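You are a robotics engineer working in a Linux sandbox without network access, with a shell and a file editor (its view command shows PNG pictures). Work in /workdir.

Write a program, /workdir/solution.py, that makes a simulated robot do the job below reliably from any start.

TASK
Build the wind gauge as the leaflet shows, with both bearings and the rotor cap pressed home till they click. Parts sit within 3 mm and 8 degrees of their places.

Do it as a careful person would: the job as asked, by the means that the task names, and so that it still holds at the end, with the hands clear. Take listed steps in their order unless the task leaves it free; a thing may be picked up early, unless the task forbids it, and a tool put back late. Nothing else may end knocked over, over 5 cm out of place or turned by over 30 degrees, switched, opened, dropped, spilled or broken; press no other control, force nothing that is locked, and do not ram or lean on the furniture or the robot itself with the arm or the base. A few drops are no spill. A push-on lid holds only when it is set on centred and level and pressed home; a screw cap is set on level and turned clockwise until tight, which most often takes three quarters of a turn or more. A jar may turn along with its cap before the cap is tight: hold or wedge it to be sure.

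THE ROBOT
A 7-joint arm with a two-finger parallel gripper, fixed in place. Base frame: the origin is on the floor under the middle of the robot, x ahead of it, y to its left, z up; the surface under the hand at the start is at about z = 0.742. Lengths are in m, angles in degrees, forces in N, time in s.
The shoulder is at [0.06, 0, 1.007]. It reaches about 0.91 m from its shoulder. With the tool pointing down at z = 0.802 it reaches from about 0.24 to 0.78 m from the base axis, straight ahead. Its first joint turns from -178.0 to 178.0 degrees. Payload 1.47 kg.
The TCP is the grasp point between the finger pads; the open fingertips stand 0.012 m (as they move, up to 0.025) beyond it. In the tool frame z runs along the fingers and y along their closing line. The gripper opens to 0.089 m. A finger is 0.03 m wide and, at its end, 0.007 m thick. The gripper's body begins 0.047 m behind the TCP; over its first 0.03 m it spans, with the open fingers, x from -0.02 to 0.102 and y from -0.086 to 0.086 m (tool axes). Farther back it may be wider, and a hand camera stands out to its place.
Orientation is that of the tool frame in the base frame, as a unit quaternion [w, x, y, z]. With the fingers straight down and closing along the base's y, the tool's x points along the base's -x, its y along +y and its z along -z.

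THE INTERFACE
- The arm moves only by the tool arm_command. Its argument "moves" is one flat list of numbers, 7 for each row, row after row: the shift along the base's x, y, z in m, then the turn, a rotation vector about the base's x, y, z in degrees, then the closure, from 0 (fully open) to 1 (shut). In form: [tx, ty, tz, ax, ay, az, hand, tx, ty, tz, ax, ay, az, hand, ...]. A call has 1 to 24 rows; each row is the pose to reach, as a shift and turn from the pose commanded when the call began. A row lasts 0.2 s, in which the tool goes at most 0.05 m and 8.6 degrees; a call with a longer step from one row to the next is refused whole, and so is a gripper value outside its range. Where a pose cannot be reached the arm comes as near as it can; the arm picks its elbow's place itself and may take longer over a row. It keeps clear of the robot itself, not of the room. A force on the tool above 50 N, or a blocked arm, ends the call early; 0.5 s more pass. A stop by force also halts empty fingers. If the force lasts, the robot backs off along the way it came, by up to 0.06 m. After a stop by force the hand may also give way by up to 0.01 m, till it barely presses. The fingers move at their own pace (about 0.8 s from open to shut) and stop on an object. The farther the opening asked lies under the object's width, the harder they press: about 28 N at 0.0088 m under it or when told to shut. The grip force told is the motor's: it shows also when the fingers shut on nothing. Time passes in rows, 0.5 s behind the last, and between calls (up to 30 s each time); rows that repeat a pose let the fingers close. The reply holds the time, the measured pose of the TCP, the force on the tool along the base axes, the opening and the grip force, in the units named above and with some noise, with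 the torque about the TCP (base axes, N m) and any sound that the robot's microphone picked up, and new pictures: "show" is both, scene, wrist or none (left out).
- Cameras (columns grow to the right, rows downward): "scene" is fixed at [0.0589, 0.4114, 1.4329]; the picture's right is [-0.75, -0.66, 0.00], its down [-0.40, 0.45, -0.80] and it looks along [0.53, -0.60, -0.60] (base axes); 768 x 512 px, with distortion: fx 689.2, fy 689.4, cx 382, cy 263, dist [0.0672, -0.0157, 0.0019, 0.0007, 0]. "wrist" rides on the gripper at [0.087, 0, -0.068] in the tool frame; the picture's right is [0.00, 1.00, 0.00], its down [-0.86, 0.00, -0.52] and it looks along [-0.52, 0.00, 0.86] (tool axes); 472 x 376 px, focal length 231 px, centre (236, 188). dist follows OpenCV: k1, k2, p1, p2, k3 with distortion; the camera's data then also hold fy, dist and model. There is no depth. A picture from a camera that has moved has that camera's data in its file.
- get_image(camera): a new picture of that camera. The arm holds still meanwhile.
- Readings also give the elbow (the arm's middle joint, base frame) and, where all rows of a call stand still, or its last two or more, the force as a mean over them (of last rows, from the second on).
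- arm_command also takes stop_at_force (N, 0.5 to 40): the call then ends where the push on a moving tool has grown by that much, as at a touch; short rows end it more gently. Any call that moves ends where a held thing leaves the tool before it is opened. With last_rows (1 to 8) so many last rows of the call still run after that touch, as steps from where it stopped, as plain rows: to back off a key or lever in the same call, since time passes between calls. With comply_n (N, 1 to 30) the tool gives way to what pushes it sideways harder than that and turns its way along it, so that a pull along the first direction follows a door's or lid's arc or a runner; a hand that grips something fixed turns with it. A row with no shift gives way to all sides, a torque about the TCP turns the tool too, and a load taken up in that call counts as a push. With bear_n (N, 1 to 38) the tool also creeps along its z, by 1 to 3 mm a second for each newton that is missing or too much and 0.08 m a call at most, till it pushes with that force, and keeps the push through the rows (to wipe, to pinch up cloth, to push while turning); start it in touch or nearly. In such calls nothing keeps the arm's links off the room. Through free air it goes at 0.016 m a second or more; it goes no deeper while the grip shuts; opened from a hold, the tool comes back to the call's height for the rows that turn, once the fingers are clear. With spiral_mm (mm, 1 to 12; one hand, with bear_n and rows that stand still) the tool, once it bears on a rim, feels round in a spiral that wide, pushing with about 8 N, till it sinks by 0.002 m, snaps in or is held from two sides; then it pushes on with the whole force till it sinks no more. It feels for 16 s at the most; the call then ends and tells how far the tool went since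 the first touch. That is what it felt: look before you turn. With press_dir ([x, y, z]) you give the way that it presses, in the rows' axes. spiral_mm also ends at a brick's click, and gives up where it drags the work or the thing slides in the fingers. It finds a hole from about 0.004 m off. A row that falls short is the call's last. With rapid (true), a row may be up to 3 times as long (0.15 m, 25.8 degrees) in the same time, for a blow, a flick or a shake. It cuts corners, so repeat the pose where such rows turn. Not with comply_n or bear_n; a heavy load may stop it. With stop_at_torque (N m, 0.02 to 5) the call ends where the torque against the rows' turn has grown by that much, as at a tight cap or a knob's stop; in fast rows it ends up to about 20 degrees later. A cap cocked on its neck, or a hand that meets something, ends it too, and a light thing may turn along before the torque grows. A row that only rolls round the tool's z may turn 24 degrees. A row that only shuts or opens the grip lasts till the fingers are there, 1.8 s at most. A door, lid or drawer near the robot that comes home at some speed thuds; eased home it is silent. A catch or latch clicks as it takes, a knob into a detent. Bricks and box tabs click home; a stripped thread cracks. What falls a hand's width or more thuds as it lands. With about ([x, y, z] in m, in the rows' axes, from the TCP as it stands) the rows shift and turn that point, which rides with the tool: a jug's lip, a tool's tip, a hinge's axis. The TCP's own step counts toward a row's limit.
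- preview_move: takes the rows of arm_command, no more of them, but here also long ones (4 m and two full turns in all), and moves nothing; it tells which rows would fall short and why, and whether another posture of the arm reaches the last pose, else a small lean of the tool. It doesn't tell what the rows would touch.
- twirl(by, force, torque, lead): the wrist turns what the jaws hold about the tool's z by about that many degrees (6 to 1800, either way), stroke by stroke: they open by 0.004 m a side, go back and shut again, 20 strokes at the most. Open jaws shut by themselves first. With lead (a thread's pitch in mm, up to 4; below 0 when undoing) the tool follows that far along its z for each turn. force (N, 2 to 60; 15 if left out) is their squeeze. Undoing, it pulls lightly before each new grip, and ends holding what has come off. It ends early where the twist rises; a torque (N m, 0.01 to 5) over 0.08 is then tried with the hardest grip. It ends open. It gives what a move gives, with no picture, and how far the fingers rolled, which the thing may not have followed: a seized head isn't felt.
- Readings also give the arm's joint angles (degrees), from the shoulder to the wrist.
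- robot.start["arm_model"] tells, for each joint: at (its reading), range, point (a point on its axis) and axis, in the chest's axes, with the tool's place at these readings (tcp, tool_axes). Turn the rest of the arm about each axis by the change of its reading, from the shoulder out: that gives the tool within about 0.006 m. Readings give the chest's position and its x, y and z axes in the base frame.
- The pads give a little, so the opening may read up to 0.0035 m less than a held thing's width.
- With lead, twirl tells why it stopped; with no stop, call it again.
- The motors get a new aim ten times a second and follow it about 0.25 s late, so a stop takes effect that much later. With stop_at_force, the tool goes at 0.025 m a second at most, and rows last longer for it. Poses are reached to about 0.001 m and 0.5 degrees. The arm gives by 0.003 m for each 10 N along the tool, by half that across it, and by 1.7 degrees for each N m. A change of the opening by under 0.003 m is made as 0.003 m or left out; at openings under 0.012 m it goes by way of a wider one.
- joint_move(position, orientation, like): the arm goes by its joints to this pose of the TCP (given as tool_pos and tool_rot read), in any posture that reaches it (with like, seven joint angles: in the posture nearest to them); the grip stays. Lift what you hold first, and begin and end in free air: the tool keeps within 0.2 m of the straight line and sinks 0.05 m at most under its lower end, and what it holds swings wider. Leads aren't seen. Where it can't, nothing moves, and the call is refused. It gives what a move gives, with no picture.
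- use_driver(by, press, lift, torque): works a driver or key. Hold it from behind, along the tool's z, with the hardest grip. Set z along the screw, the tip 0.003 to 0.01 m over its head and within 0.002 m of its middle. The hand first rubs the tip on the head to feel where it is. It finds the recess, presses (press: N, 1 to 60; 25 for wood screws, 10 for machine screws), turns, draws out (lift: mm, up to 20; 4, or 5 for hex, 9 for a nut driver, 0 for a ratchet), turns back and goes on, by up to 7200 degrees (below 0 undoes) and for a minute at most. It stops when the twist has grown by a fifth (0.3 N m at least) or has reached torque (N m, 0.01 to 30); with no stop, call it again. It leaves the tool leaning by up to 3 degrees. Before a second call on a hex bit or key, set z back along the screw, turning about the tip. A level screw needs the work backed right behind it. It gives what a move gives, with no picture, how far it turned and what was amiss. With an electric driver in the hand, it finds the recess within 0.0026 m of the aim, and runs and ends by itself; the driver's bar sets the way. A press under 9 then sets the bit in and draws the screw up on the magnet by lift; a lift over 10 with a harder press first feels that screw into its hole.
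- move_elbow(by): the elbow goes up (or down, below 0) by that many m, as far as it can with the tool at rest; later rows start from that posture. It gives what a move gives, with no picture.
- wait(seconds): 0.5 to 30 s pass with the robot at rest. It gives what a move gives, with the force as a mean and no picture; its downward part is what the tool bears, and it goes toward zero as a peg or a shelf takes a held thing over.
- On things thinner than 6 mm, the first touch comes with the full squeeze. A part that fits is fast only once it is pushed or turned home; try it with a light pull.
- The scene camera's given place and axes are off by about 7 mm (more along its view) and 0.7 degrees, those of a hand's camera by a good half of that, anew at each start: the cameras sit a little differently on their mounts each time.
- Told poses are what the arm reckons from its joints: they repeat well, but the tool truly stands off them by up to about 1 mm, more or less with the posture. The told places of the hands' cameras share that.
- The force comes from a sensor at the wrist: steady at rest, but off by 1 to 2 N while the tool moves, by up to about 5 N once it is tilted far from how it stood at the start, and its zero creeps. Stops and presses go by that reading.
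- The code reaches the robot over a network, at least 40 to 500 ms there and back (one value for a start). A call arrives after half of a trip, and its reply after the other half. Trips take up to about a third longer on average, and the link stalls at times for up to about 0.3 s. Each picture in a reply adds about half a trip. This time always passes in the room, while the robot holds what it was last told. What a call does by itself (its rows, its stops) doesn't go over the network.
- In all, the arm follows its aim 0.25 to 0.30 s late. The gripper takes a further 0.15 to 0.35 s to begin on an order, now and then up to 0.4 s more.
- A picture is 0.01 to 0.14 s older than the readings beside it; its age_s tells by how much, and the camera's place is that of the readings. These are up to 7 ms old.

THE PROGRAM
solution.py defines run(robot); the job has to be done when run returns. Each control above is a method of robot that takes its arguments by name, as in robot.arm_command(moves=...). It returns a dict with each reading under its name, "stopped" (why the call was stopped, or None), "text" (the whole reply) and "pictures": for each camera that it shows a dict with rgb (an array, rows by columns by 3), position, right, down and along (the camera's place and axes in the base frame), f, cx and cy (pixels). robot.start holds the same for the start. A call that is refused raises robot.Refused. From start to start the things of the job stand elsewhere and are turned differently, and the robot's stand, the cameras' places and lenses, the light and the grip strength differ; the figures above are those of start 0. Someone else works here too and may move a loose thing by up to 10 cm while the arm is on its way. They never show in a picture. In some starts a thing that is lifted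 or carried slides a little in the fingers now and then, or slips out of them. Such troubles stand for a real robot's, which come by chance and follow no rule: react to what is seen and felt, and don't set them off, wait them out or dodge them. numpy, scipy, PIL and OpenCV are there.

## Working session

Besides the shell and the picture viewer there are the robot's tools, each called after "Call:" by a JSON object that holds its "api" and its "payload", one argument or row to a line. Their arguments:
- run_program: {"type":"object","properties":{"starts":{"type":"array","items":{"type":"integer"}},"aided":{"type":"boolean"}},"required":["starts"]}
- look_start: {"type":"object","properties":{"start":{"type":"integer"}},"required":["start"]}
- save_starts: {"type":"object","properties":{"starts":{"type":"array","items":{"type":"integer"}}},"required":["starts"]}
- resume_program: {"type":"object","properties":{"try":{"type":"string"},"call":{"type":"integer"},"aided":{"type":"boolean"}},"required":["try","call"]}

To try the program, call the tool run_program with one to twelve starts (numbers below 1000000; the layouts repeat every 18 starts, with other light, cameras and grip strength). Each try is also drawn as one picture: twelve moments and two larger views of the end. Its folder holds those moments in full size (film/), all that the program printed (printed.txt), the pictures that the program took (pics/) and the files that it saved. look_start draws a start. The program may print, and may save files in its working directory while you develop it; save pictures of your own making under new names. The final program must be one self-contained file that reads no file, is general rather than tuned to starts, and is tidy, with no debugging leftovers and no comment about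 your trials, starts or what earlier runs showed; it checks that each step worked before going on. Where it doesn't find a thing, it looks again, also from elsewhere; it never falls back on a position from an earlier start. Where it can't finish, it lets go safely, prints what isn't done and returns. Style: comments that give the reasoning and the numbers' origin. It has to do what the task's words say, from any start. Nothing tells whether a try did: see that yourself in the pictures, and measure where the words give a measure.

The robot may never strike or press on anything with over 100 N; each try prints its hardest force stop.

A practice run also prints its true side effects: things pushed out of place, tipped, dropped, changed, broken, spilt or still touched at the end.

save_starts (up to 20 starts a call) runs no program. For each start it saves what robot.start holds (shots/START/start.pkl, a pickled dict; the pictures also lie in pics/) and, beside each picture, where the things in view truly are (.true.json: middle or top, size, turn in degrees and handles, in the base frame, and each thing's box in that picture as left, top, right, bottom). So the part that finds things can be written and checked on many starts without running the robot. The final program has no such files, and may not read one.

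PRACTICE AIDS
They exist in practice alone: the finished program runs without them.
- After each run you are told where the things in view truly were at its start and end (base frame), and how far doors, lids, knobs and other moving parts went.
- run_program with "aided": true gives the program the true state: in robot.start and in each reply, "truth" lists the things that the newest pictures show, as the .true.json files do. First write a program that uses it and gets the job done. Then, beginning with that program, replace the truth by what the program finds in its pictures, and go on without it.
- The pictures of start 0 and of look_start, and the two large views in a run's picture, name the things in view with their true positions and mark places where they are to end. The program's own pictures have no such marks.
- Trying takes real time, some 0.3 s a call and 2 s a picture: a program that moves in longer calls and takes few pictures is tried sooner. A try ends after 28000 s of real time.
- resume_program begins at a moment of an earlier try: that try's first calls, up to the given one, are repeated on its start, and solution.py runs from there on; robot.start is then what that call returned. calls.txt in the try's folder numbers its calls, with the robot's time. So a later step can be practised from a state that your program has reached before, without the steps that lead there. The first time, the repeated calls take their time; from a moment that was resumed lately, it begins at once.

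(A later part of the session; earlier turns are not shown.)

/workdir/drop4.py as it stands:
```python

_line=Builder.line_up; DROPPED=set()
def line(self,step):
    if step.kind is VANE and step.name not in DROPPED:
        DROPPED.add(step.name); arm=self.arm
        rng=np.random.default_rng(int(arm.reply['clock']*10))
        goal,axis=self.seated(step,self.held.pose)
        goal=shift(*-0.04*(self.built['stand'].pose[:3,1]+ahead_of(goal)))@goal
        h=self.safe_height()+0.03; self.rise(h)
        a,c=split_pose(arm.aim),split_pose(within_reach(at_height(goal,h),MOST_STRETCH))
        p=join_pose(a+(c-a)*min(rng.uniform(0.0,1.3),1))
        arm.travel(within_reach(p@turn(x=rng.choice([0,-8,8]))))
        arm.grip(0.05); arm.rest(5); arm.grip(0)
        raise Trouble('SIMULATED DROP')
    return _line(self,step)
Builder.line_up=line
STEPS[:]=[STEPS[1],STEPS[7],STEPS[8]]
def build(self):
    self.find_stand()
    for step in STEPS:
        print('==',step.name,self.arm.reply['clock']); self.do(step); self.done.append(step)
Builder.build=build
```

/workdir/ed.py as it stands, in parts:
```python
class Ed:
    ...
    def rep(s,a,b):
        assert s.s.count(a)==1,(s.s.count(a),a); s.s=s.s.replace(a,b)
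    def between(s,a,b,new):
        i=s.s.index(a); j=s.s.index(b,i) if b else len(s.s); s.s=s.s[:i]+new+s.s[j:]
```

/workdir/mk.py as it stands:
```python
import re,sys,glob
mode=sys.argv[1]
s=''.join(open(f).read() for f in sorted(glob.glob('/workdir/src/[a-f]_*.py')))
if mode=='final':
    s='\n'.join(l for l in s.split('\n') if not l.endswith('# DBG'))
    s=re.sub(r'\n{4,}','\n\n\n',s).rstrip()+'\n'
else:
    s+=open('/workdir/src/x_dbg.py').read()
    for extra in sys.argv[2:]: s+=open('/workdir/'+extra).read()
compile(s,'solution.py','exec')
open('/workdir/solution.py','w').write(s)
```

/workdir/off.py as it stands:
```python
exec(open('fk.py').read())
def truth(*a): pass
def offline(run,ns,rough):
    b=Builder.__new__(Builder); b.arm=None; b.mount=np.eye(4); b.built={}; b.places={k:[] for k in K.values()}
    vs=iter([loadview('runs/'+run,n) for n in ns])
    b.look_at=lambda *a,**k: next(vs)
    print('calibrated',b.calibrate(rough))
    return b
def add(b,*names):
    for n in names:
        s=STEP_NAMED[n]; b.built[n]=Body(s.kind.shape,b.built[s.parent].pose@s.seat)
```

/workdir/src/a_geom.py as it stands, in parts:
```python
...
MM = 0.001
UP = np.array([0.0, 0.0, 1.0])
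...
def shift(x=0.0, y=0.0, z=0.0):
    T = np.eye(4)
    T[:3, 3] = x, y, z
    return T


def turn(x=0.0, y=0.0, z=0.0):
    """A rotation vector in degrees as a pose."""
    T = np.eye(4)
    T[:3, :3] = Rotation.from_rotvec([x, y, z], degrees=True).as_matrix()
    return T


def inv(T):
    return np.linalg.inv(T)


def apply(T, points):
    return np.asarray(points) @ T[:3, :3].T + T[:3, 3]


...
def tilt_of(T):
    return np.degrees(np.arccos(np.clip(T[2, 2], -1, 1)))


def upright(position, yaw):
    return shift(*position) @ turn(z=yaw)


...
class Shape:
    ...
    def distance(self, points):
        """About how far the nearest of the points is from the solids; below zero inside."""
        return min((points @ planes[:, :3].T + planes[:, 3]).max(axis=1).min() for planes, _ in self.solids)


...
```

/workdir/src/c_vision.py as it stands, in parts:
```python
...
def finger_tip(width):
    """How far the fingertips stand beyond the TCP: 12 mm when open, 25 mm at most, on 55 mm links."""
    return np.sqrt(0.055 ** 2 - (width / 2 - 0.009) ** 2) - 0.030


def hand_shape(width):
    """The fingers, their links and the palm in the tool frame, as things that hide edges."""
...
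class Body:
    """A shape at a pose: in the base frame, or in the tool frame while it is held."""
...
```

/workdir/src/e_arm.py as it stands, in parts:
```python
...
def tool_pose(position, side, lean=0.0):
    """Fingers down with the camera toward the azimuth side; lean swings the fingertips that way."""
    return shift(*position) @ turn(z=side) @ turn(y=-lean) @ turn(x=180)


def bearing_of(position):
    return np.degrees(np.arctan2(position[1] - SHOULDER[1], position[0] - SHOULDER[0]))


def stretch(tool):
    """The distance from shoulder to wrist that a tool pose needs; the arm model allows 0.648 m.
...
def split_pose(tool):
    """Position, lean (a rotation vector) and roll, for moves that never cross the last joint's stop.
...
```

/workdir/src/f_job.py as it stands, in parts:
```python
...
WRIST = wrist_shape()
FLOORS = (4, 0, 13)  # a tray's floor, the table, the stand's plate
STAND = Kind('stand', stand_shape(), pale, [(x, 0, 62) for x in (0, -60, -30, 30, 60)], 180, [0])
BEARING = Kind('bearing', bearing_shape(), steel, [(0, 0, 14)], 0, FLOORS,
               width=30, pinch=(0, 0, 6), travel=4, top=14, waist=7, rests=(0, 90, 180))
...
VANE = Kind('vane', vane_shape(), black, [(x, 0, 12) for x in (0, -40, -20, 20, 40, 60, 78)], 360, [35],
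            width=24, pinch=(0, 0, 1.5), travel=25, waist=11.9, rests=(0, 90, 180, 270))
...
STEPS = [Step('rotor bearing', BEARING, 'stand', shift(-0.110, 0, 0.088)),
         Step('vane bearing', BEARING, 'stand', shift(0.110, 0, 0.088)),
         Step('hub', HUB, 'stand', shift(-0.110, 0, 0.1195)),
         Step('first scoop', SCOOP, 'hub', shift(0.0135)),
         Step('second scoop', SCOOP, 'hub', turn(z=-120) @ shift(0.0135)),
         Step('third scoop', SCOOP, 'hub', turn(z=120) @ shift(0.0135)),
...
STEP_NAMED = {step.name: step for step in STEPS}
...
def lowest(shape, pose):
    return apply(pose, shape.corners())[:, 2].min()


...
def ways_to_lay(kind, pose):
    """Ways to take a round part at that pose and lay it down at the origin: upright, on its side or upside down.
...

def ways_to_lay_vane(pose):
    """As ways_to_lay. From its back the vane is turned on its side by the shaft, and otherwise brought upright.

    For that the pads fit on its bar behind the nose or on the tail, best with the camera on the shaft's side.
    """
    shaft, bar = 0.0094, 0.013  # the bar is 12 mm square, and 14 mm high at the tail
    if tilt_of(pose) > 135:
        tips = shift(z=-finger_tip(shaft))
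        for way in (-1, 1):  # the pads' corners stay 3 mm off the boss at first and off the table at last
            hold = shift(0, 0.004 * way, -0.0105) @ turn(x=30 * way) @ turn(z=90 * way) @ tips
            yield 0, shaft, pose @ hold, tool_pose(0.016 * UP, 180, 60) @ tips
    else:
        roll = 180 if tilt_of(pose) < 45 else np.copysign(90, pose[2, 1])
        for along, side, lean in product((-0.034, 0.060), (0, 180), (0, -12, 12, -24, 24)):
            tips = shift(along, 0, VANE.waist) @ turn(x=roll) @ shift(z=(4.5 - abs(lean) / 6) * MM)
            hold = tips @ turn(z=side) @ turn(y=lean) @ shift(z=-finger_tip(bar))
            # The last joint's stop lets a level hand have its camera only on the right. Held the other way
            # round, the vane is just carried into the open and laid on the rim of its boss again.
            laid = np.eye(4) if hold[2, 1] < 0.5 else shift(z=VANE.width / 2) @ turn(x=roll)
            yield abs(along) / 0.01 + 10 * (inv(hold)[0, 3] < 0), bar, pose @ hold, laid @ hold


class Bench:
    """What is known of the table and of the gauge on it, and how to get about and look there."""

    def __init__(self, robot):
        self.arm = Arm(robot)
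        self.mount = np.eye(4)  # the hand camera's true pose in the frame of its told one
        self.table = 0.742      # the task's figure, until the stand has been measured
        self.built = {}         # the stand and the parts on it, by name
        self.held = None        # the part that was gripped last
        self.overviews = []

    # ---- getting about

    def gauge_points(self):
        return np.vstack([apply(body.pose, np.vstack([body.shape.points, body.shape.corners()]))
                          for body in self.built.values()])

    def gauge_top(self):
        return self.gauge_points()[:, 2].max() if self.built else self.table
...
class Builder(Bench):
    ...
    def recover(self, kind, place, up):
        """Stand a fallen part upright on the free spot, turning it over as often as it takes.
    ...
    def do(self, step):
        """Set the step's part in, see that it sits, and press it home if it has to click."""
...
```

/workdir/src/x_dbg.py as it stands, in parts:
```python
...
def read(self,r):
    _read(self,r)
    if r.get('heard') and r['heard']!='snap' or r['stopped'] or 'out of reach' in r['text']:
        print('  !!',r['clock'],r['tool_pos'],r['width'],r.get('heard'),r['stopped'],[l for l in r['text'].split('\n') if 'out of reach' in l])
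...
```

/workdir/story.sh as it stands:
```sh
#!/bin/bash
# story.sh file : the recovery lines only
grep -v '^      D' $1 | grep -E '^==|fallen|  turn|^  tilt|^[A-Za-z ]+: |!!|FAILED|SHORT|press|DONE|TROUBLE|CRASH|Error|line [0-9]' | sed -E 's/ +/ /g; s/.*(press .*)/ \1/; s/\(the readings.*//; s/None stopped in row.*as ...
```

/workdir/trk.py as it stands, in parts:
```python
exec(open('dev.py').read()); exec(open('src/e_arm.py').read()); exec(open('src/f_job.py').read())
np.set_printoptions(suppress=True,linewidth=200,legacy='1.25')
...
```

View /workdir/v/a.png

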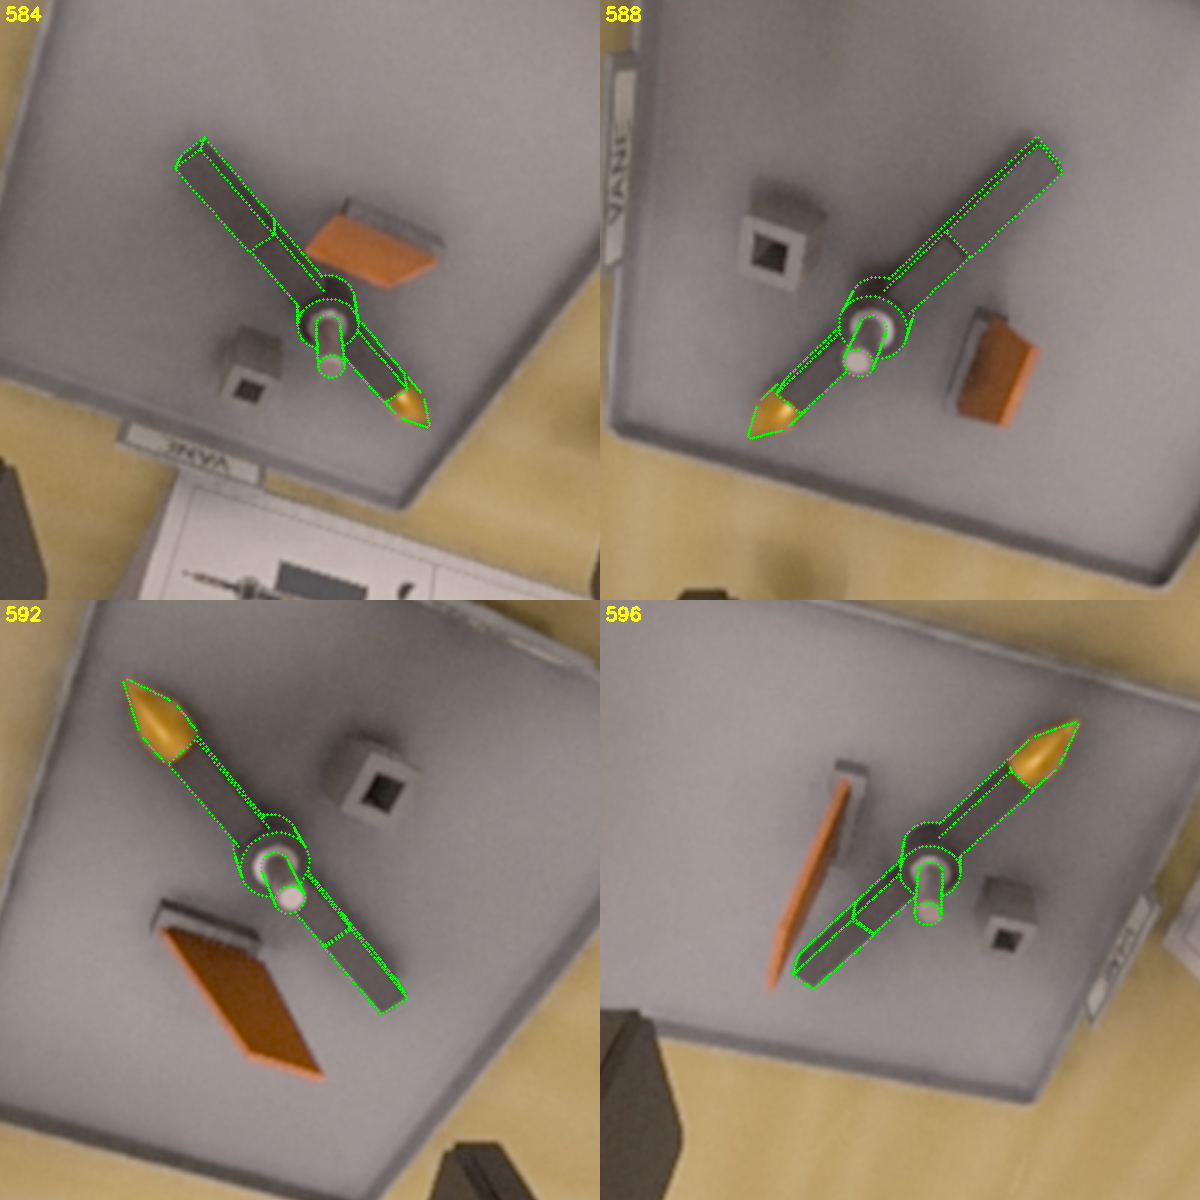

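```bash
cd /workdir && cp -r src src_old9 && cat > e1.py <<'E'
from ed import Ed
with Ed('f_job.py') as e:
    e.between('def ways_to_lay_vane(pose):','class Bench:','''def ways_to_lay_vane(pose):
    """As ways_to_lay. From its back the vane is turned on its side by the shaft, and otherwise brought upright.

    For that the pads fit on its bar behind the nose or on the tail, best with the camera on the shaft's side.
    Where room or reach are lacking, it is first carried into the open and laid down as it lay before.
    """
    if tilt_of(pose) > 135:
        as_before = shift(z=0.0194) @ turn(z=90) @ turn(x=180)
        tips = shift(z=-finger_tip(VANE_SHAFT))
        for way in (-1, 1):  # the pads' corners stay 3 mm off the boss at first and off the table at last
            hold = shift(0, 0.004 * way, -0.0105) @ turn(x=30 * way) @ turn(z=90 * way) @ tips
            yield 0, VANE_SHAFT, pose @ hold, tool_pose(0.016 * UP, 180, 60) @ tips
    else:
        roll = 180 if tilt_of(pose) < 45 else np.copysign(90, pose[2, 1])
        as_before = shift(z=VANE.width / 2) @ turn(x=roll)
        for along, side, lean in product((-0.034, 0.060), (0, 180), (0, -12, 12, -24, 24)):
            tips = shift(along, 0, VANE.waist) @ turn(x=roll) @ shift(z=(4.5 - abs(lean) / 6) * MM)
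            hold = tips @ turn(z=side) @ turn(y=lean) @ shift(z=-finger_tip(VANE_BAR))
            # The last joint's stop lets a level hand have its camera only on the right.
            laid = np.eye(4) if hold[2, 1] < 0.5 else as_before
            yield abs(along) / 0.01 + 10 * (inv(hold)[0, 3] < 0), VANE_BAR, pose @ hold, laid @ hold
    for poor, hold in holds_on_shaft(pose) if tilt_of(pose) > 45 else ():
        end = as_before @ hold
        yield poor, VANE_SHAFT, pose @ hold, turn(z=180 * (end[1, 0] < 0)) @ end  # the camera away from the robot


def holds_on_shaft(pose):
    """Level holds on a lying vane's shaft that clear its boss and the ground; they allow leans up to 50 degrees.

    Yields how poor the hold is, and the tool's pose in the vane's frame.
    """
    hand, ground = hand_shape(VANE_SHAFT + 6 * MM), lowest(VANE.shape, pose)
    for spin, slant in product(range(0, 360, 30), range(-140, 141, 10)):
        attitude = shift(z=-0.02) @ turn(z=spin) @ turn(y=slant)
        x_up, y_up, z_up = (pose @ attitude)[2, :3]
        if abs(y_up) > 0.2 or not -5 < np.degrees(np.arctan2(x_up, -z_up)) < 55:
            continue
        for across, deep in product(range(-10, 11, 5), (3, 8, 14)):
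            hold = attitude @ shift(across * MM, 0, deep * MM - finger_tip(VANE_SHAFT))
            room = min(lowest(hand, pose @ hold) - ground, hand.distance(apply(inv(hold), VANE.shape.points)))
            if room > 2 * MM:
                yield 10 + (abs(across) - deep) / 4, hold


''')
    e.rep('''FLOORS = (4, 0, 13)  # a tray's floor, the table, the stand's plate
''','''FLOORS = (4, 0, 13)  # a tray's floor, the table, the stand's plate
VANE_SHAFT, VANE_BAR = 0.0094, 0.013  # widths; the bar is 12 mm square, and 14 mm high at the tail
''')
E
cat ed.py; PYTHONPATH=. python3 e1.py && grep -n -A3 -B3 '^class Bench' src/f_job.py && cat > t368b.py <<'E'
exec(open('off.py').read())
import time
m,built,pose=pickle.load(open('t368.pkl','rb'))
for P in (pose, shift(0.76,-0.3,0.755)@turn(z=-110)@turn(x=90), shift(0.76,-0.3,0.755)@turn(z=-110)@turn(x=-90)):
    t=time.time(); W=list(ways_to_lay_vane(P)); print(len(W),round(time.time()-t,2))
    best={}
    for poor,w,g,e in W:
        if w<0.01:
            k=(round(180-tilt_of(g)),round(split_pose(g)[5]-bearing_of(g[:3,3])))
            if abs(k[1])<50 and (k not in best or poor<best[k][0]): best[k]=(poor,round(stretch(g),3),round(tilt_of(e@inv(g)@P)),round(lowest(VANE.shape,e@inv(g)@P),4),e[:3,0].round(2))
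    for k in sorted(best): print(k,best[k])
E
python3 t368b.py
```

```text
class Ed:
    def __init__(s,p): s.p='/workdir/src/'+p; s.s=open(s.p).read()
    def __enter__(s): return s
    def __exit__(s,t,*a):
        if t is None: open(s.p,'w').write(s.s)
    def rep(s,a,b):
        assert s.s.count(a)==1,(s.s.count(a),a); s.s=s.s.replace(a,b)
    def between(s,a,b,new):
        i=s.s.index(a); j=s.s.index(b,i) if b else len(s.s); s.s=s.s[:i]+new+s.s[j:]
203-                yield 10 + (abs(across) - deep) / 4, hold
204-
205-
206:class Bench:
207-    """What is known of the table and of the gauge on it, and how to get about and look there."""
208-
209-    def __init__(self, robot):
834 0.24
(1, -34) (9.0, 0.625, 180, 0.0, array([-0.87,  0.5 , -0.  ]))
(1, -33) (6.5, 0.633, 180, 0.0, array([-0.87,  0.5 , -0.  ]))
(1, -3) (6.5, 0.633, 180, 0.0, array([-1.,  0., -0.]))
(1, 26) (9.0, 0.642, 180, -0.0, array([ 0.87,  0.5 , -0.  ]))
(1, 27) (6.5, 0.633, 180, 0.0, array([ 0.87,  0.5 , -0.  ]))
(11, -34) (7.75, 0.593, 180, -0.0, array([-0.85,  0.49,  0.17]))
(11, -33) (6.5, 0.597, 180, -0.0, array([-0.85,  0.49,  0.17]))
(11, -3) (6.5, 0.59, 180, -0.0, array([-0.98,  0.  ,  0.17]))
(11, 27) (6.5, 0.594, 180, -0.0, array([0.85, 0.49, 0.17]))
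(21, -34) (8.0, 0.562, 180, -0.0, array([-0.81,  0.47,  0.34]))
(21, -33) (7.75, 0.568, 180, -0.0, array([-0.81,  0.47,  0.34]))
(21, -3) (7.75, 0.555, 180, -0.0, array([-0.94,  0.  ,  0.34]))
(21, 27) (7.75, 0.563, 180, 0.0, array([0.81, 0.47, 0.34]))
(21, 28) (11.75, 0.548, 180, -0.0, array([0.81, 0.47, 0.34]))
(29, -3) (0, 0.783, 90, 0.0002, array([-0.5 ,  0.  ,  0.87]))
(31, -34) (8.0, 0.534, 180, -0.0, array([-0.75,  0.43,  0.5 ]))
(31, -33) (9.0, 0.543, 180, -0.0, array([-0.75,  0.43,  0.5 ]))
(31, -3) (8.0, 0.514, 180, -0.0, array([-0.87,  0.  ,  0.5 ]))
(31, 27) (8.0, 0.527, 180, -0.0, array([0.75, 0.43, 0.5 ]))
(31, 28) (10.5, 0.52, 180, -0.0, array([0.75, 0.43, 0.5 ]))
(41, -35) (11.75, 0.505, 180, -0.0, array([-0.66,  0.38,  0.64]))
(41, -34) (8.0, 0.513, 180, -0.0, array([-0.66,  0.38,  0.64]))
(41, -3) (8.0, 0.49, 180, -0.0, array([-0.77,  0.  ,  0.64]))
(41, 27) (8.0, 0.505, 180, -0.0, array([0.66, 0.38, 0.64]))
(41, 28) (9.25, 0.501, 180, -0.0, array([0.66, 0.38, 0.64]))
(51, -35) (10.5, 0.493, 180, -0.0, array([-0.56,  0.32,  0.77]))
(51, -34) (7.75, 0.504, 180, 0.0, array([-0.56,  0.32,  0.77]))
(51, -3) (7.75, 0.484, 180, 0.0, array([-0.64,  0.  ,  0.77]))
(51, 27) (7.75, 0.496, 180, -0.0, array([0.56, 0.32, 0.77]))
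(51, 28) (9.25, 0.486, 180, -0.0, array([0.56, 0.32, 0.77]))
47 0.05
(0, 3) (8.0, 0.706, 90, 0.0002, array([-0.,  1., -0.]))
(10, 3) (10.5, 0.665, 90, 0.0002, array([0.  , 0.98, 0.17]))
(20, 3) (10.5, 0.623, 90, 0.0002, array([0.  , 0.94, 0.34]))
(30, 3) (11.75, 0.592, 90, 0.0002, array([0.  , 0.87, 0.5 ]))
(40, 3) (11.75, 0.565, 90, 0.0002, array([0.  , 0.77, 0.64]))
45 0.05
(0, 3) (8.0, 0.666, 90, 0.0002, array([-0.,  1.,  0.]))
(10, 3) (9.25, 0.62, 90, 0.0002, array([-0.  ,  0.98,  0.17]))
(20, 3) (9.25, 0.579, 90, 0.0002, array([-0.  ,  0.94,  0.34]))
(50, 3) (11.75, 0.51, 90, 0.0002, array([-0.  ,  0.64,  0.77]))
```

```bash
cd /workdir && python3 - <<'E'
import pickle
m,built,pose=pickle.load(open('t368.pkl','rb'))
open('res368.py','w').write(f'''
def build(self):
    self.mount=np.array({m.tolist()})
    for n,p in { {k:v.tolist() for k,v in built.items()} }.items():
        self.built[n]=Body(STAND.shape if n=='stand' else STEP_NAMED[n].kind.shape,np.array(p))
    self.table=self.built['stand'].pose[2,3]; self.places[VANE]=[]
    self.done=STEPS[:7]
    self.recover(VANE,np.array([0.74,-0.23,0.9]),UP)
    for step in STEPS[7:]:
        print('==',step.name,self.arm.reply['clock']); self.do(step); self.done.append(step)
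Builder.build=build
''')
E
python3 mk.py debug res368.py
```

```text
(no output)
```

Call:
{"api": "resume_program", "payload": {
  "try": "050_start368",
  "call": 542,
  "aided": true
}}

```text
start 368: the program ran to its end; ended at 1924 s after 348 calls; force stops 0; side effects: none; picture: runs/051_start368/film.png
truly, at the start (base frame, m): wind gauge arm middle [0.692, 0.028, 0.785], turned -82.0 degrees; rotor hub middle [0.663, 0.398, 0.778], turned -82.0 degrees; wind scoop middle [0.708, 0.312, 0.764], turned -82.0 degrees; wind scoop middle [0.634, 0.302, 0.764], turned -82.0 degrees; wind vane middle [0.775, -0.247, 0.771], turned -84.0 degrees; tail fin middle [0.699, -0.237, 0.778], turned -85.0 degrees; sealed bearing middle [0.628, -0.224, 0.75], turned -85.0 degrees; sealed bearing middle [0.635, -0.299, 0.75], turned -85.0 degrees
truly, at the end (base frame, m): wind gauge arm middle [0.692, 0.028, 0.785], turned -82.0 degrees; rotor hub middle [0.676, 0.137, 0.845], turned -77.0 degrees; wind scoop middle [0.695, 0.09, 0.862], turned -77.0 degrees; wind scoop middle [0.626, 0.144, 0.862], turned 163.0 degrees; wind scoop middle [0.708, 0.177, 0.862], turned 43.0 degrees; wind vane middle [0.709, -0.084, 0.838], turned -82.0 degrees; tail fin middle [0.719, -0.154, 0.879], turned -82.0 degrees; sealed bearing middle [0.708, -0.081, 0.833], turned 18.0 degrees; rotor cap middle [0.676, 0.137, 0.876], turned -151.0 degrees
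                                                                                                                                                                                                                                                                                                                                                                                                                                                                                                                                                                                                                                                                                                                                                                                                                                                                                                                                                                                                                                                                                                                                                                                                                                                                                                                                                                                                                                                                                                                                                                                                                                                                                                                                                                                                                                                                                                                                                                                                                                                                                                                                                                                                                                                                                                                                                                                                                                                                                                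                                                                                                  .
```

```bash
cd /workdir && ./story.sh runs/051_start368/printed.txt 150
```

```text
 stand 0.69 4 [0.3 0.3] f0.65, 0.28 f0.65, 0.26 T tilt 180 err [ 0.6 -0.2 -0.3] 38.1| tilt 179 [ 0.279 -0.003 0.029]| turn 38 9 [ -0. -1. -22.] [ 0. 16. 27.] 180| turn weight 0.7| stand 0.68 4 [-0.5 -0.4] f0.79, 0.44 f0.79, 0.21 T tilt 180 err [0.7 0.2 0.6] -11.7| tilt 179 [-0. -0.162 0.025]| turn 91 9 [-31. -4. 98.] [-0. 17. 32.] 90| turn weight 0.92| !! 1290.6 [0.5101, 0.041, 0.8264] 0.0 None stopped in row 5: the held thing left the tool; the commanded pose is now the measured one []|Picking up the vane: the part slipped out of the fingers.| stand 0.68 4 [-0.1 -0.1] f0.78, 0.43 f0.78, 0.2 T tilt 180 err [0.8 0.6 0.4] -170.4| tilt 180 [-0.005 -0.162 0.024]| turn 156 9 [ 29. 6. -79.] [ -0. -16. 32.] 90| turn weight 0.41| stand 0.71 4 [0.1 0. ] f0.65, 0.35 f0.76, 0.19 T tilt 92 err [ 0.5 0.2 -1.5] -4.5| tilt 89 [-0.007 -0.197 0.009]| turn 20 13 [-2. 20. 9.] [40. 16. 7.] 0| turn weight 0.73
== vane 1524.0
== fin 1770.2|DONE 1924.3|
```

```bash
cd /workdir && sed 's/min(rng.uniform(0.0,1.3),1)/rng.uniform(0.0,1.0)**2/' drop4.py > drop5.py && python3 mk.py debug drop5.py
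```

```text
(no output)
```

Call:
{"api": "run_program", "payload": {
  "starts": [100,101,102,103,104,105,106,107,108,109,110,111],
  "aided": true
}}

```text
start 100: the program ran to its end; ended at 958 s after 401 calls; force stops 0; side effects: none; picture: runs/052_start100/film.png
truly, at the start (base frame, m): wind gauge arm middle [0.658, -0.046, 0.78], turned -98.0 degrees; rotor hub middle [0.733, 0.317, 0.773], turned -98.0 degrees; wind scoop middle [0.753, 0.222, 0.759], turned -98.0 degrees; wind scoop middle [0.679, 0.233, 0.759], turned -98.0 degrees; wind scoop middle [0.604, 0.243, 0.759], turned -98.0 degrees; wind vane middle [0.661, -0.369, 0.765], turned -107.0 degrees; tail fin middle [0.594, -0.331, 0.773], turned -107.0 degrees; sealed bearing middle [0.533, -0.292, 0.745], turned -107.0 degrees; sealed bearing middle [0.512, -0.364, 0.745], turned -107.0 degrees; rotor cap middle [0.634, 0.331, 0.746], turned -98.0 degrees
truly, at the end (base frame, m): wind gauge arm middle [0.658, -0.046, 0.78], turned -98.0 degrees; rotor hub middle [0.733, 0.317, 0.773], turned -98.0 degrees; wind scoop middle [0.753, 0.222, 0.759], turned -98.0 degrees; wind scoop middle [0.679, 0.233, 0.759], turned -98.0 degrees; wind scoop middle [0.604, 0.243, 0.759], turned -98.0 degrees; wind vane middle [0.643, -0.158, 0.833], turned -97.0 degrees; tail fin middle [0.635, -0.229, 0.874], turned -97.0 degrees; sealed bearing middle [0.532, -0.292, 0.745], turned -107.0 degrees; sealed bearing middle [0.643, -0.155, 0.828], turned -83.0 degrees; rotor cap middle [0.634, 0.331, 0.746], turned -98.0 degrees
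                                                                                                                                                                                                                                                                                                                                                                                                                                                                                                                                                                                                                                                                                                                                                                                                                                                                                                                                                                                                                                                                                                                                                                                                                                                                                                                                                                                                                                                                                                                                                                                                                                                                                                                                                                                                                                                                                                                                                                                                                                                                                                                                                                                                                                                                                                                                                                                                                                                                                                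                                                                                                  .

start 101: the program ran to its end; ended at 828 s after 386 calls; force stops 0; side effects: none; picture: runs/052_start101/film.png
truly, at the start (base frame, m): wind gauge arm middle [0.649, -0.116, 0.79], turned -94.0 degrees; rotor hub middle [0.696, 0.252, 0.784], turned -94.0 degrees; wind scoop middle [0.723, 0.159, 0.769], turned -94.0 degrees; wind scoop middle [0.648, 0.164, 0.769], turned -94.0 degrees; wind scoop middle [0.574, 0.168, 0.769], turned -94.0 degrees; wind vane middle [0.67, -0.396, 0.776], turned -90.0 degrees; tail fin middle [0.595, -0.379, 0.784], turned -90.0 degrees; sealed bearing middle [0.525, -0.359, 0.755], turned -90.0 degrees; sealed bearing middle [0.525, -0.434, 0.755], turned -90.0 degrees; rotor cap middle [0.597, 0.258, 0.756], turned -94.0 degrees; vane parts tray middle [0.6, -0.399, 0.761], turned -90.0 degrees
truly, at the end (base frame, m): wind gauge arm middle [0.649, -0.116, 0.79], turned -94.0 degrees; rotor hub middle [0.696, 0.252, 0.784], turned -94.0 degrees; wind scoop middle [0.723, 0.159, 0.769], turned -94.0 degrees; wind scoop middle [0.648, 0.164, 0.769], turned -94.0 degrees; wind scoop middle [0.574, 0.168, 0.769], turned -94.0 degrees; wind vane middle [0.642, -0.229, 0.844], turned -94.0 degrees; tail fin middle [0.636, -0.3, 0.885], turned -94.0 degrees; sealed bearing middle [0.524, -0.359, 0.755], turned -90.0 degrees; sealed bearing middle [0.642, -0.226, 0.838], turned -83.0 degrees; rotor cap middle [0.597, 0.258, 0.756], turned -94.0 degrees
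                                                                                                                                                                                                                                                                                                                                                                                                                                                                                                                                                                                                                                                                                                                                                                                                                                                                                                                                                                                                                                                                                                                                                                                                                                                                                                                                                                                                                                                                                                                                                                                                                                                                                                                                                                                                                                                                                                                                                                                                                                                                                                                                                                                                                                                                                                                                                                                                                                                                                                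                                                                                                  .

start 102: the program ran to its end; ended at 600 s after 274 calls; force stops 0; side effects: none; picture: runs/052_start102/film.png
truly, at the start (base frame, m): wind gauge arm middle [0.684, 0.004, 0.779], turned -91.0 degrees; rotor hub middle [0.713, 0.373, 0.773], turned -91.0 degrees; wind scoop middle [0.745, 0.282, 0.758], turned -91.0 degrees; wind scoop middle [0.67, 0.283, 0.758], turned -91.0 degrees; wind scoop middle [0.595, 0.284, 0.758], turned -91.0 degrees; wind vane middle [0.687, -0.278, 0.765], turned -78.0 degrees; tail fin middle [0.61, -0.277, 0.773], turned -78.0 degrees; sealed bearing middle [0.538, -0.271, 0.744], turned -78.0 degrees; sealed bearing middle [0.553, -0.344, 0.744], turned -78.0 degrees; rotor cap middle [0.614, 0.375, 0.745], turned -91.0 degrees; vane parts tray middle [0.619, -0.295, 0.75], turned -78.0 degrees
truly, at the end (base frame, m): wind gauge arm middle [0.684, 0.004, 0.779], turned -91.0 degrees; rotor hub middle [0.713, 0.373, 0.773], turned -91.0 degrees; wind scoop middle [0.745, 0.282, 0.758], turned -91.0 degrees; wind scoop middle [0.67, 0.283, 0.758], turned -91.0 degrees; wind scoop middle [0.595, 0.284, 0.758], turned -91.0 degrees; wind vane middle [0.683, -0.109, 0.832], turned -91.0 degrees; tail fin middle [0.681, -0.181, 0.874], turned -92.0 degrees; sealed bearing middle [0.538, -0.271, 0.744], turned -78.0 degrees; sealed bearing middle [0.682, -0.106, 0.827], turned -68.0 degrees; rotor cap middle [0.614, 0.375, 0.745], turned -91.0 degrees
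                                                                                                                                                                                                                                                                                                                                                                                                                                                                                                                                                                                                                                                                                                                                                                                                                                                                                                                                                                                                                                                                                                                                                                                                                                                                                                                                                                                                                                                                                                                                                                                                                                                                                                                                                                                                                                                                                                                                                                                                                                                                                                                                                                                                                                                                                                                                                                                                                                                                                                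                                                                                                  .

start 103: the program ran to its end; ended at 1097 s after 379 calls; force stops 0; side effects: none; picture: runs/052_start103/film.png
truly, at the start (base frame, m): wind gauge arm middle [0.701, 0.07, 0.784], turned -75.0 degrees; rotor hub middle [0.631, 0.434, 0.778], turned -75.0 degrees; wind scoop middle [0.686, 0.355, 0.763], turned -75.0 degrees; wind scoop middle [0.613, 0.336, 0.763], turned -75.0 degrees; wind scoop middle [0.541, 0.317, 0.763], turned -75.0 degrees; wind vane middle [0.8, -0.206, 0.77], turned -82.0 degrees; tail fin middle [0.724, -0.199, 0.778], turned -82.0 degrees; sealed bearing middle [0.652, -0.19, 0.749], turned -82.0 degrees; sealed bearing middle [0.663, -0.264, 0.749], turned -82.0 degrees; rotor cap middle [0.534, 0.409, 0.75], turned -75.0 degrees; vane parts tray middle [0.732, -0.219, 0.755], turned -82.0 degrees
truly, at the end (base frame, m): wind gauge arm middle [0.701, 0.07, 0.784], turned -75.0 degrees; rotor hub middle [0.631, 0.434, 0.778], turned -75.0 degrees; wind scoop middle [0.686, 0.355, 0.763], turned -75.0 degrees; wind scoop middle [0.613, 0.336, 0.763], turned -75.0 degrees; wind scoop middle [0.541, 0.317, 0.763], turned -75.0 degrees; wind vane middle [0.764, -0.183, 0.754], turned -84.0 degrees; tail fin middle [0.724, -0.199, 0.778], turned -82.0 degrees; sealed bearing middle [0.652, -0.19, 0.749], turned -82.0 degrees; sealed bearing middle [0.728, -0.036, 0.832], turned -61.0 degrees; rotor cap middle [0.534, 0.409, 0.75], turned -75.0 degrees
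                                                                                                                                                                                                                                                                                                                                                                                                                                                                                                                                                                                                                                                                                                                                                                                                                                                                                                                                                                                                                                                                                                                                                                                                                                                                                                                                                                                                                                                                                                                                                                                                                                                                                                                                                                                                                                                                                                                                                                                                                                                                                                                                                                                                                                                                                                                                                                                                                                                                                                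                                                                                                  .

start 104: the program ran to its end; ended at 993 s after 397 calls; force stops 0; side effects: none; picture: runs/052_start104/film.png
truly, at the start (base frame, m): wind gauge arm middle [0.687, -0.178, 0.791], turned -95.0 degrees; rotor hub middle [0.743, 0.189, 0.784], turned -95.0 degrees; wind scoop middle [0.768, 0.096, 0.77], turned -95.0 degrees; wind scoop middle [0.693, 0.102, 0.77], turned -95.0 degrees; wind scoop middle [0.618, 0.108, 0.77], turned -95.0 degrees; wind vane middle [0.686, -0.503, 0.777], turned -111.0 degrees; tail fin middle [0.623, -0.459, 0.784], turned -112.0 degrees; sealed bearing middle [0.565, -0.415, 0.756], turned -112.0 degrees; sealed bearing middle [0.538, -0.485, 0.756], turned -112.0 degrees; rotor cap middle [0.643, 0.197, 0.757], turned -95.0 degrees; rotor parts tray middle [0.687, 0.124, 0.762], turned -95.0 degrees
truly, at the end (base frame, m): wind gauge arm middle [0.687, -0.178, 0.791], turned -95.0 degrees; rotor hub middle [0.743, 0.189, 0.784], turned -95.0 degrees; wind scoop middle [0.768, 0.096, 0.77], turned -95.0 degrees; wind scoop middle [0.693, 0.102, 0.77], turned -95.0 degrees; wind scoop middle [0.618, 0.108, 0.77], turned -95.0 degrees; wind vane middle [0.712, -0.538, 0.761], turned -116.0 degrees; tail fin middle [0.665, -0.51, 0.784], turned -93.0 degrees; sealed bearing middle [0.601, -0.491, 0.756], turned -92.0 degrees; sealed bearing middle [0.677, -0.287, 0.839], turned -91.0 degrees; rotor cap middle [0.643, 0.197, 0.757], turned -95.0 degrees
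                                                                                                                                                                                                                                                                                                                                                                                                                                                                                                                                                                                                                                                                                                                                                                                                                                                                                                                                                                                                                                                                                                                                                                                                                                                                                                                                                                                                                                                                                                                                                                                                                                                                                                                                                                                                                                                                                                                                                                                                                                                                                                                                                                                                                                                                                                                                                                                                                                                                                                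                                                                                                  .

start 105: the program ran to its end; ended at 1014 s after 440 calls; force stops 0; side effects: none; picture: runs/052_start105/film.png
truly, at the start (base frame, m): wind gauge arm middle [0.681, -0.121, 0.791], turned -93.0 degrees; rotor hub middle [0.726, 0.247, 0.784], turned -93.0 degrees; wind scoop middle [0.753, 0.155, 0.77], turned -93.0 degrees; wind scoop middle [0.678, 0.159, 0.77], turned -93.0 degrees; wind scoop middle [0.603, 0.163, 0.77], turned -93.0 degrees; wind vane middle [0.698, -0.402, 0.777], turned -88.0 degrees; tail fin middle [0.623, -0.387, 0.784], turned -88.0 degrees; sealed bearing middle [0.552, -0.369, 0.756], turned -88.0 degrees; sealed bearing middle [0.554, -0.444, 0.756], turned -88.0 degrees; rotor cap middle [0.626, 0.253, 0.757], turned -93.0 degrees
truly, at the end (base frame, m): wind gauge arm middle [0.681, -0.121, 0.791], turned -93.0 degrees; rotor hub middle [0.726, 0.247, 0.784], turned -93.0 degrees; wind scoop middle [0.753, 0.155, 0.77], turned -93.0 degrees; wind scoop middle [0.678, 0.159, 0.77], turned -93.0 degrees; wind scoop middle [0.603, 0.163, 0.77], turned -93.0 degrees; wind vane middle [0.674, -0.234, 0.844], turned -92.0 degrees; tail fin middle [0.672, -0.305, 0.885], turned -91.0 degrees; sealed bearing middle [0.552, -0.369, 0.756], turned -88.0 degrees; sealed bearing middle [0.675, -0.231, 0.839], turned -81.0 degrees; rotor cap middle [0.626, 0.253, 0.757], turned -93.0 degrees
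                                                                                                                                                                                                                                                                                                                                                                                                                                                                                                                                                                                                                                                                                                                                                                                                                                                                                                                                                                                                                                                                                                                                                                                                                                                                                                                                                                                                                                                                                                                                                                                                                                                                                                                                                                                                                                                                                                                                                                                                                                                                                                                                                                                                                                                                                                                                                                                                                                                                                                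                                                                                                  .

start 106: the program ran to its end; ended at 1119 s after 435 calls; force stops 0; side effects: none; picture: runs/052_start106/film.png
truly, at the start (base frame, m): wind gauge arm middle [0.661, 0.148, 0.781], turned -81.0 degrees; rotor hub middle [0.626, 0.517, 0.774], turned -81.0 degrees; wind scoop middle [0.673, 0.433, 0.76], turned -81.0 degrees; wind scoop middle [0.599, 0.421, 0.76], turned -81.0 degrees; wind scoop middle [0.525, 0.409, 0.76], turned -81.0 degrees; wind vane middle [0.758, -0.146, 0.767], turned -76.0 degrees; tail fin middle [0.682, -0.148, 0.774], turned -76.0 degrees; sealed bearing middle [0.609, -0.145, 0.746], turned -76.0 degrees; sealed bearing middle [0.627, -0.218, 0.746], turned -76.0 degrees; rotor cap middle [0.527, 0.501, 0.747], turned -81.0 degrees; rotor parts tray middle [0.588, 0.44, 0.752], turned -81.0 degrees
truly, at the end (base frame, m): wind gauge arm middle [0.66, 0.148, 0.781], turned -81.0 degrees; rotor hub middle [0.626, 0.517, 0.774], turned -81.0 degrees; wind scoop middle [0.673, 0.433, 0.76], turned -81.0 degrees; wind scoop middle [0.599, 0.421, 0.76], turned -81.0 degrees; wind scoop middle [0.525, 0.409, 0.76], turned -81.0 degrees; wind vane middle [0.678, 0.037, 0.834], turned -81.0 degrees; tail fin middle [0.646, -0.168, 0.74], turned -52.0 degrees; sealed bearing middle [0.609, -0.146, 0.746], turned -76.0 degrees; sealed bearing middle [0.678, 0.039, 0.829], turned -52.0 degrees; rotor cap middle [0.527, 0.501, 0.747], turned -81.0 degrees
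                                                                                                                                                                                                                                                                                                                                                                                                                                                                                                                                                                                                                                                                                                                                                                                                                                                                                                                                                                                                                                                                                                                                                                                                                                                                                                                                                                                                                                                                                                                                                                                                                                                                                                                                                                                                                                                                                                                                                                                                                                                                                                                                                                                                                                                                                                                                                                                                                                                                                                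                                                                                                  .

start 107: the program ran to its end; ended at 614 s after 283 calls; force stops 0; side effects: none; picture: runs/052_start107/film.png
truly, at the start (base frame, m): wind gauge arm middle [0.656, -0.187, 0.795], turned -104.0 degrees; rotor hub middle [0.768, 0.167, 0.789], turned -104.0 degrees; wind scoop middle [0.778, 0.071, 0.774], turned -104.0 degrees; wind scoop middle [0.706, 0.089, 0.774], turned -104.0 degrees; wind scoop middle [0.633, 0.106, 0.774], turned -104.0 degrees; wind vane middle [0.618, -0.497, 0.781], turned -98.0 degrees; tail fin middle [0.547, -0.469, 0.789], turned -99.0 degrees; sealed bearing middle [0.48, -0.439, 0.76], turned -99.0 degrees; sealed bearing middle [0.469, -0.513, 0.76], turned -99.0 degrees; rotor cap middle [0.671, 0.191, 0.761], turned -104.0 degrees; vane parts tray middle [0.549, -0.49, 0.766], turned -99.0 degrees; wind gauge leaflet middle [0.852, -0.306, 0.882], turned -104.0 degrees
truly, at the end (base frame, m): wind gauge arm middle [0.656, -0.187, 0.795], turned -104.0 degrees; rotor hub middle [0.768, 0.167, 0.789], turned -104.0 degrees; wind scoop middle [0.778, 0.071, 0.774], turned -104.0 degrees; wind scoop middle [0.706, 0.089, 0.774], turned -104.0 degrees; wind scoop middle [0.633, 0.106, 0.774], turned -104.0 degrees; wind vane middle [0.629, -0.296, 0.849], turned -103.0 degrees; tail fin middle [0.614, -0.366, 0.89], turned -103.0 degrees; sealed bearing middle [0.63, -0.293, 0.843], turned -95.0 degrees; sealed bearing middle [0.469, -0.513, 0.76], turned -99.0 degrees; rotor cap middle [0.671, 0.191, 0.761], turned -104.0 degrees
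                                                                                                                                                                                                                                                                                                                                                                                                                                                                                                                                                                                                                                                                                                                                                                                                                                                                                                                                                                                                                                                                                                                                                                                                                                                                                                                                                                                                                                                                                                                                                                                                                                                                                                                                                                                                                                                                                                                                                                                                                                                                                                                                                                                                                                                                                                                                                                                                                                                                                                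                                                                                                  .

start 108: the program ran to its end; ended at 899 s after 404 calls; force stops 0; side effects: none; picture: runs/052_start108/film.png
truly, at the start (base frame, m): wind gauge arm middle [0.643, -0.187, 0.786], turned -95.0 degrees; rotor hub middle [0.701, 0.179, 0.78], turned -95.0 degrees; wind scoop middle [0.726, 0.086, 0.765], turned -95.0 degrees; wind scoop middle [0.651, 0.093, 0.765], turned -95.0 degrees; wind scoop middle [0.576, 0.099, 0.765], turned -95.0 degrees; wind vane middle [0.629, -0.489, 0.772], turned -91.0 degrees; tail fin middle [0.554, -0.471, 0.78], turned -91.0 degrees; sealed bearing middle [0.485, -0.449, 0.751], turned -91.0 degrees; sealed bearing middle [0.484, -0.524, 0.751], turned -91.0 degrees; rotor cap middle [0.602, 0.188, 0.752], turned -95.0 degrees; rotor parts tray middle [0.645, 0.114, 0.757], turned -95.0 degrees
truly, at the end (base frame, m): wind gauge arm middle [0.643, -0.187, 0.786], turned -95.0 degrees; rotor hub middle [0.701, 0.179, 0.78], turned -95.0 degrees; wind scoop middle [0.726, 0.086, 0.765], turned -95.0 degrees; wind scoop middle [0.651, 0.093, 0.765], turned -95.0 degrees; wind scoop middle [0.576, 0.099, 0.765], turned -95.0 degrees; wind vane middle [0.633, -0.299, 0.84], turned -95.0 degrees; tail fin middle [0.626, -0.37, 0.881], turned -95.0 degrees; sealed bearing middle [0.633, -0.296, 0.834], turned -87.0 degrees; sealed bearing middle [0.483, -0.524, 0.751], turned -91.0 degrees; rotor cap middle [0.602, 0.188, 0.752], turned -95.0 degrees
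                                                                                                                                                                                                                                                                                                                                                                                                                                                                                                                                                                                                                                                                                                                                                                                                                                                                                                                                                                                                                                                                                                                                                                                                                                                                                                                                                                                                                                                                                                                                                                                                                                                                                                                                                                                                                                                                                                                                                                                                                                                                                                                                                                                                                                                                                                                                                                                                                                                                                                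                                                                                                  .

start 109: the program ran to its end; ended at 947 s after 401 calls; force stops 0; side effects: none; picture: runs/052_start109/film.png
truly, at the start (base frame, m): wind gauge arm middle [0.649, -0.178, 0.788], turned -98.0 degrees; rotor hub middle [0.723, 0.185, 0.781], turned -98.0 degrees; wind scoop middle [0.743, 0.091, 0.767], turned -98.0 degrees; wind scoop middle [0.669, 0.101, 0.767], turned -98.0 degrees; wind scoop middle [0.595, 0.111, 0.767], turned -98.0 degrees; wind vane middle [0.633, -0.457, 0.774], turned -90.0 degrees; tail fin middle [0.558, -0.439, 0.782], turned -91.0 degrees; sealed bearing middle [0.488, -0.418, 0.753], turned -91.0 degrees; sealed bearing middle [0.487, -0.493, 0.753], turned -91.0 degrees; rotor cap middle [0.624, 0.198, 0.754], turned -98.0 degrees
truly, at the end (base frame, m): wind gauge arm middle [0.649, -0.178, 0.788], turned -98.0 degrees; rotor hub middle [0.723, 0.185, 0.781], turned -98.0 degrees; wind scoop middle [0.743, 0.091, 0.767], turned -98.0 degrees; wind scoop middle [0.669, 0.101, 0.767], turned -98.0 degrees; wind scoop middle [0.595, 0.111, 0.767], turned -98.0 degrees; wind vane middle [0.634, -0.29, 0.841], turned -98.0 degrees; tail fin middle [0.483, -0.477, 0.748], turned -49.0 degrees; sealed bearing middle [0.488, -0.418, 0.753], turned -91.0 degrees; sealed bearing middle [0.635, -0.287, 0.836], turned -83.0 degrees; rotor cap middle [0.624, 0.198, 0.754], turned -98.0 degrees
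                                                                                                                                                                                                                                                                                                                                                                                                                                                                                                                                                                                                                                                                                                                                                                                                                                                                                                                                                                                                                                                                                                                                                                                                                                                                                                                                                                                                                                                                                                                                                                                                                                                                                                                                                                                                                                                                                                                                                                                                                                                                                                                                                                                                                                                                                                                                                                                                                                                                                                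                                                                                                  .

start 110: the program ran to its end; ended at 815 s after 349 calls; force stops 0; side effects: none; picture: runs/052_start110/film.png
truly, at the start (base frame, m): wind gauge arm middle [0.648, -0.085, 0.78], turned -92.0 degrees; rotor hub middle [0.685, 0.284, 0.773], turned -92.0 degrees; wind scoop middle [0.715, 0.192, 0.759], turned -92.0 degrees; wind scoop middle [0.64, 0.195, 0.759], turned -92.0 degrees; wind scoop middle [0.565, 0.197, 0.759], turned -92.0 degrees; wind vane middle [0.683, -0.423, 0.765], turned -98.0 degrees; tail fin middle [0.611, -0.396, 0.773], turned -98.0 degrees; sealed bearing middle [0.544, -0.367, 0.745], turned -98.0 degrees; sealed bearing middle [0.534, -0.441, 0.745], turned -98.0 degrees; rotor cap middle [0.585, 0.288, 0.746], turned -92.0 degrees
truly, at the end (base frame, m): wind gauge arm middle [0.648, -0.085, 0.78], turned -92.0 degrees; rotor hub middle [0.685, 0.284, 0.773], turned -92.0 degrees; wind scoop middle [0.715, 0.192, 0.759], turned -92.0 degrees; wind scoop middle [0.64, 0.195, 0.759], turned -92.0 degrees; wind scoop middle [0.565, 0.197, 0.759], turned -92.0 degrees; wind vane middle [0.644, -0.198, 0.833], turned -92.0 degrees; tail fin middle [0.641, -0.269, 0.874], turned -92.0 degrees; sealed bearing middle [0.544, -0.367, 0.745], turned -98.0 degrees; sealed bearing middle [0.644, -0.195, 0.828], turned -73.0 degrees; rotor cap middle [0.585, 0.288, 0.746], turned -92.0 degrees
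                                                                                                                                                                                                                                                                                                                                                                                                                                                                                                                                                                                                                                                                                                                                                                                                                                                                                                                                                                                                                                                                                                                                                                                                                                                                                                                                                                                                                                                                                                                                                                                                                                                                                                                                                                                                                                                                                                                                                                                                                                                                                                                                                                                                                                                                                                                                                                                                                                                                                                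                                                                                                  .

start 111: the program ran to its end; ended at 613 s after 287 calls; force stops 0; side effects: none; picture: runs/052_start111/film.png
truly, at the start (base frame, m): wind gauge arm middle [0.656, -0.17, 0.789], turned -92.0 degrees; rotor hub middle [0.691, 0.199, 0.782], turned -92.0 degrees; wind scoop middle [0.721, 0.107, 0.768], turned -92.0 degrees; wind scoop middle [0.646, 0.109, 0.768], turned -92.0 degrees; wind scoop middle [0.571, 0.111, 0.768], turned -92.0 degrees; wind vane middle [0.681, -0.471, 0.774], turned -96.0 degrees; tail fin middle [0.608, -0.446, 0.782], turned -96.0 degrees; sealed bearing middle [0.541, -0.418, 0.754], turned -96.0 degrees; sealed bearing middle [0.533, -0.493, 0.754], turned -96.0 degrees; rotor cap middle [0.591, 0.202, 0.755], turned -92.0 degrees; rotor parts tray middle [0.639, 0.13, 0.76], turned -92.0 degrees
truly, at the end (base frame, m): wind gauge arm middle [0.656, -0.17, 0.789], turned -92.0 degrees; rotor hub middle [0.691, 0.199, 0.782], turned -92.0 degrees; wind scoop middle [0.721, 0.107, 0.768], turned -92.0 degrees; wind scoop middle [0.646, 0.109, 0.768], turned -92.0 degrees; wind scoop middle [0.571, 0.111, 0.768], turned -92.0 degrees; wind vane middle [0.652, -0.283, 0.842], turned -92.0 degrees; tail fin middle [0.65, -0.355, 0.883], turned -92.0 degrees; sealed bearing middle [0.541, -0.418, 0.754], turned -96.0 degrees; sealed bearing middle [0.652, -0.28, 0.837], turned -90.0 degrees; rotor cap middle [0.591, 0.202, 0.755], turned -92.0 degrees
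                                                                                                                                                                                                                                                                                                                                                                                                                                                                                                                                                                                                                                                                                                                                                                                                                                                                                                                                                                                                                                                                                                                                                                                                                                                                                                                                                                                                                                                                                                                                                                                                                                                                                                                                                                                                                                                                                                                                                                                                                                                                                                                                                                                                                                                                                                                                                                                                                                                                                                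                                                                                                  .
```

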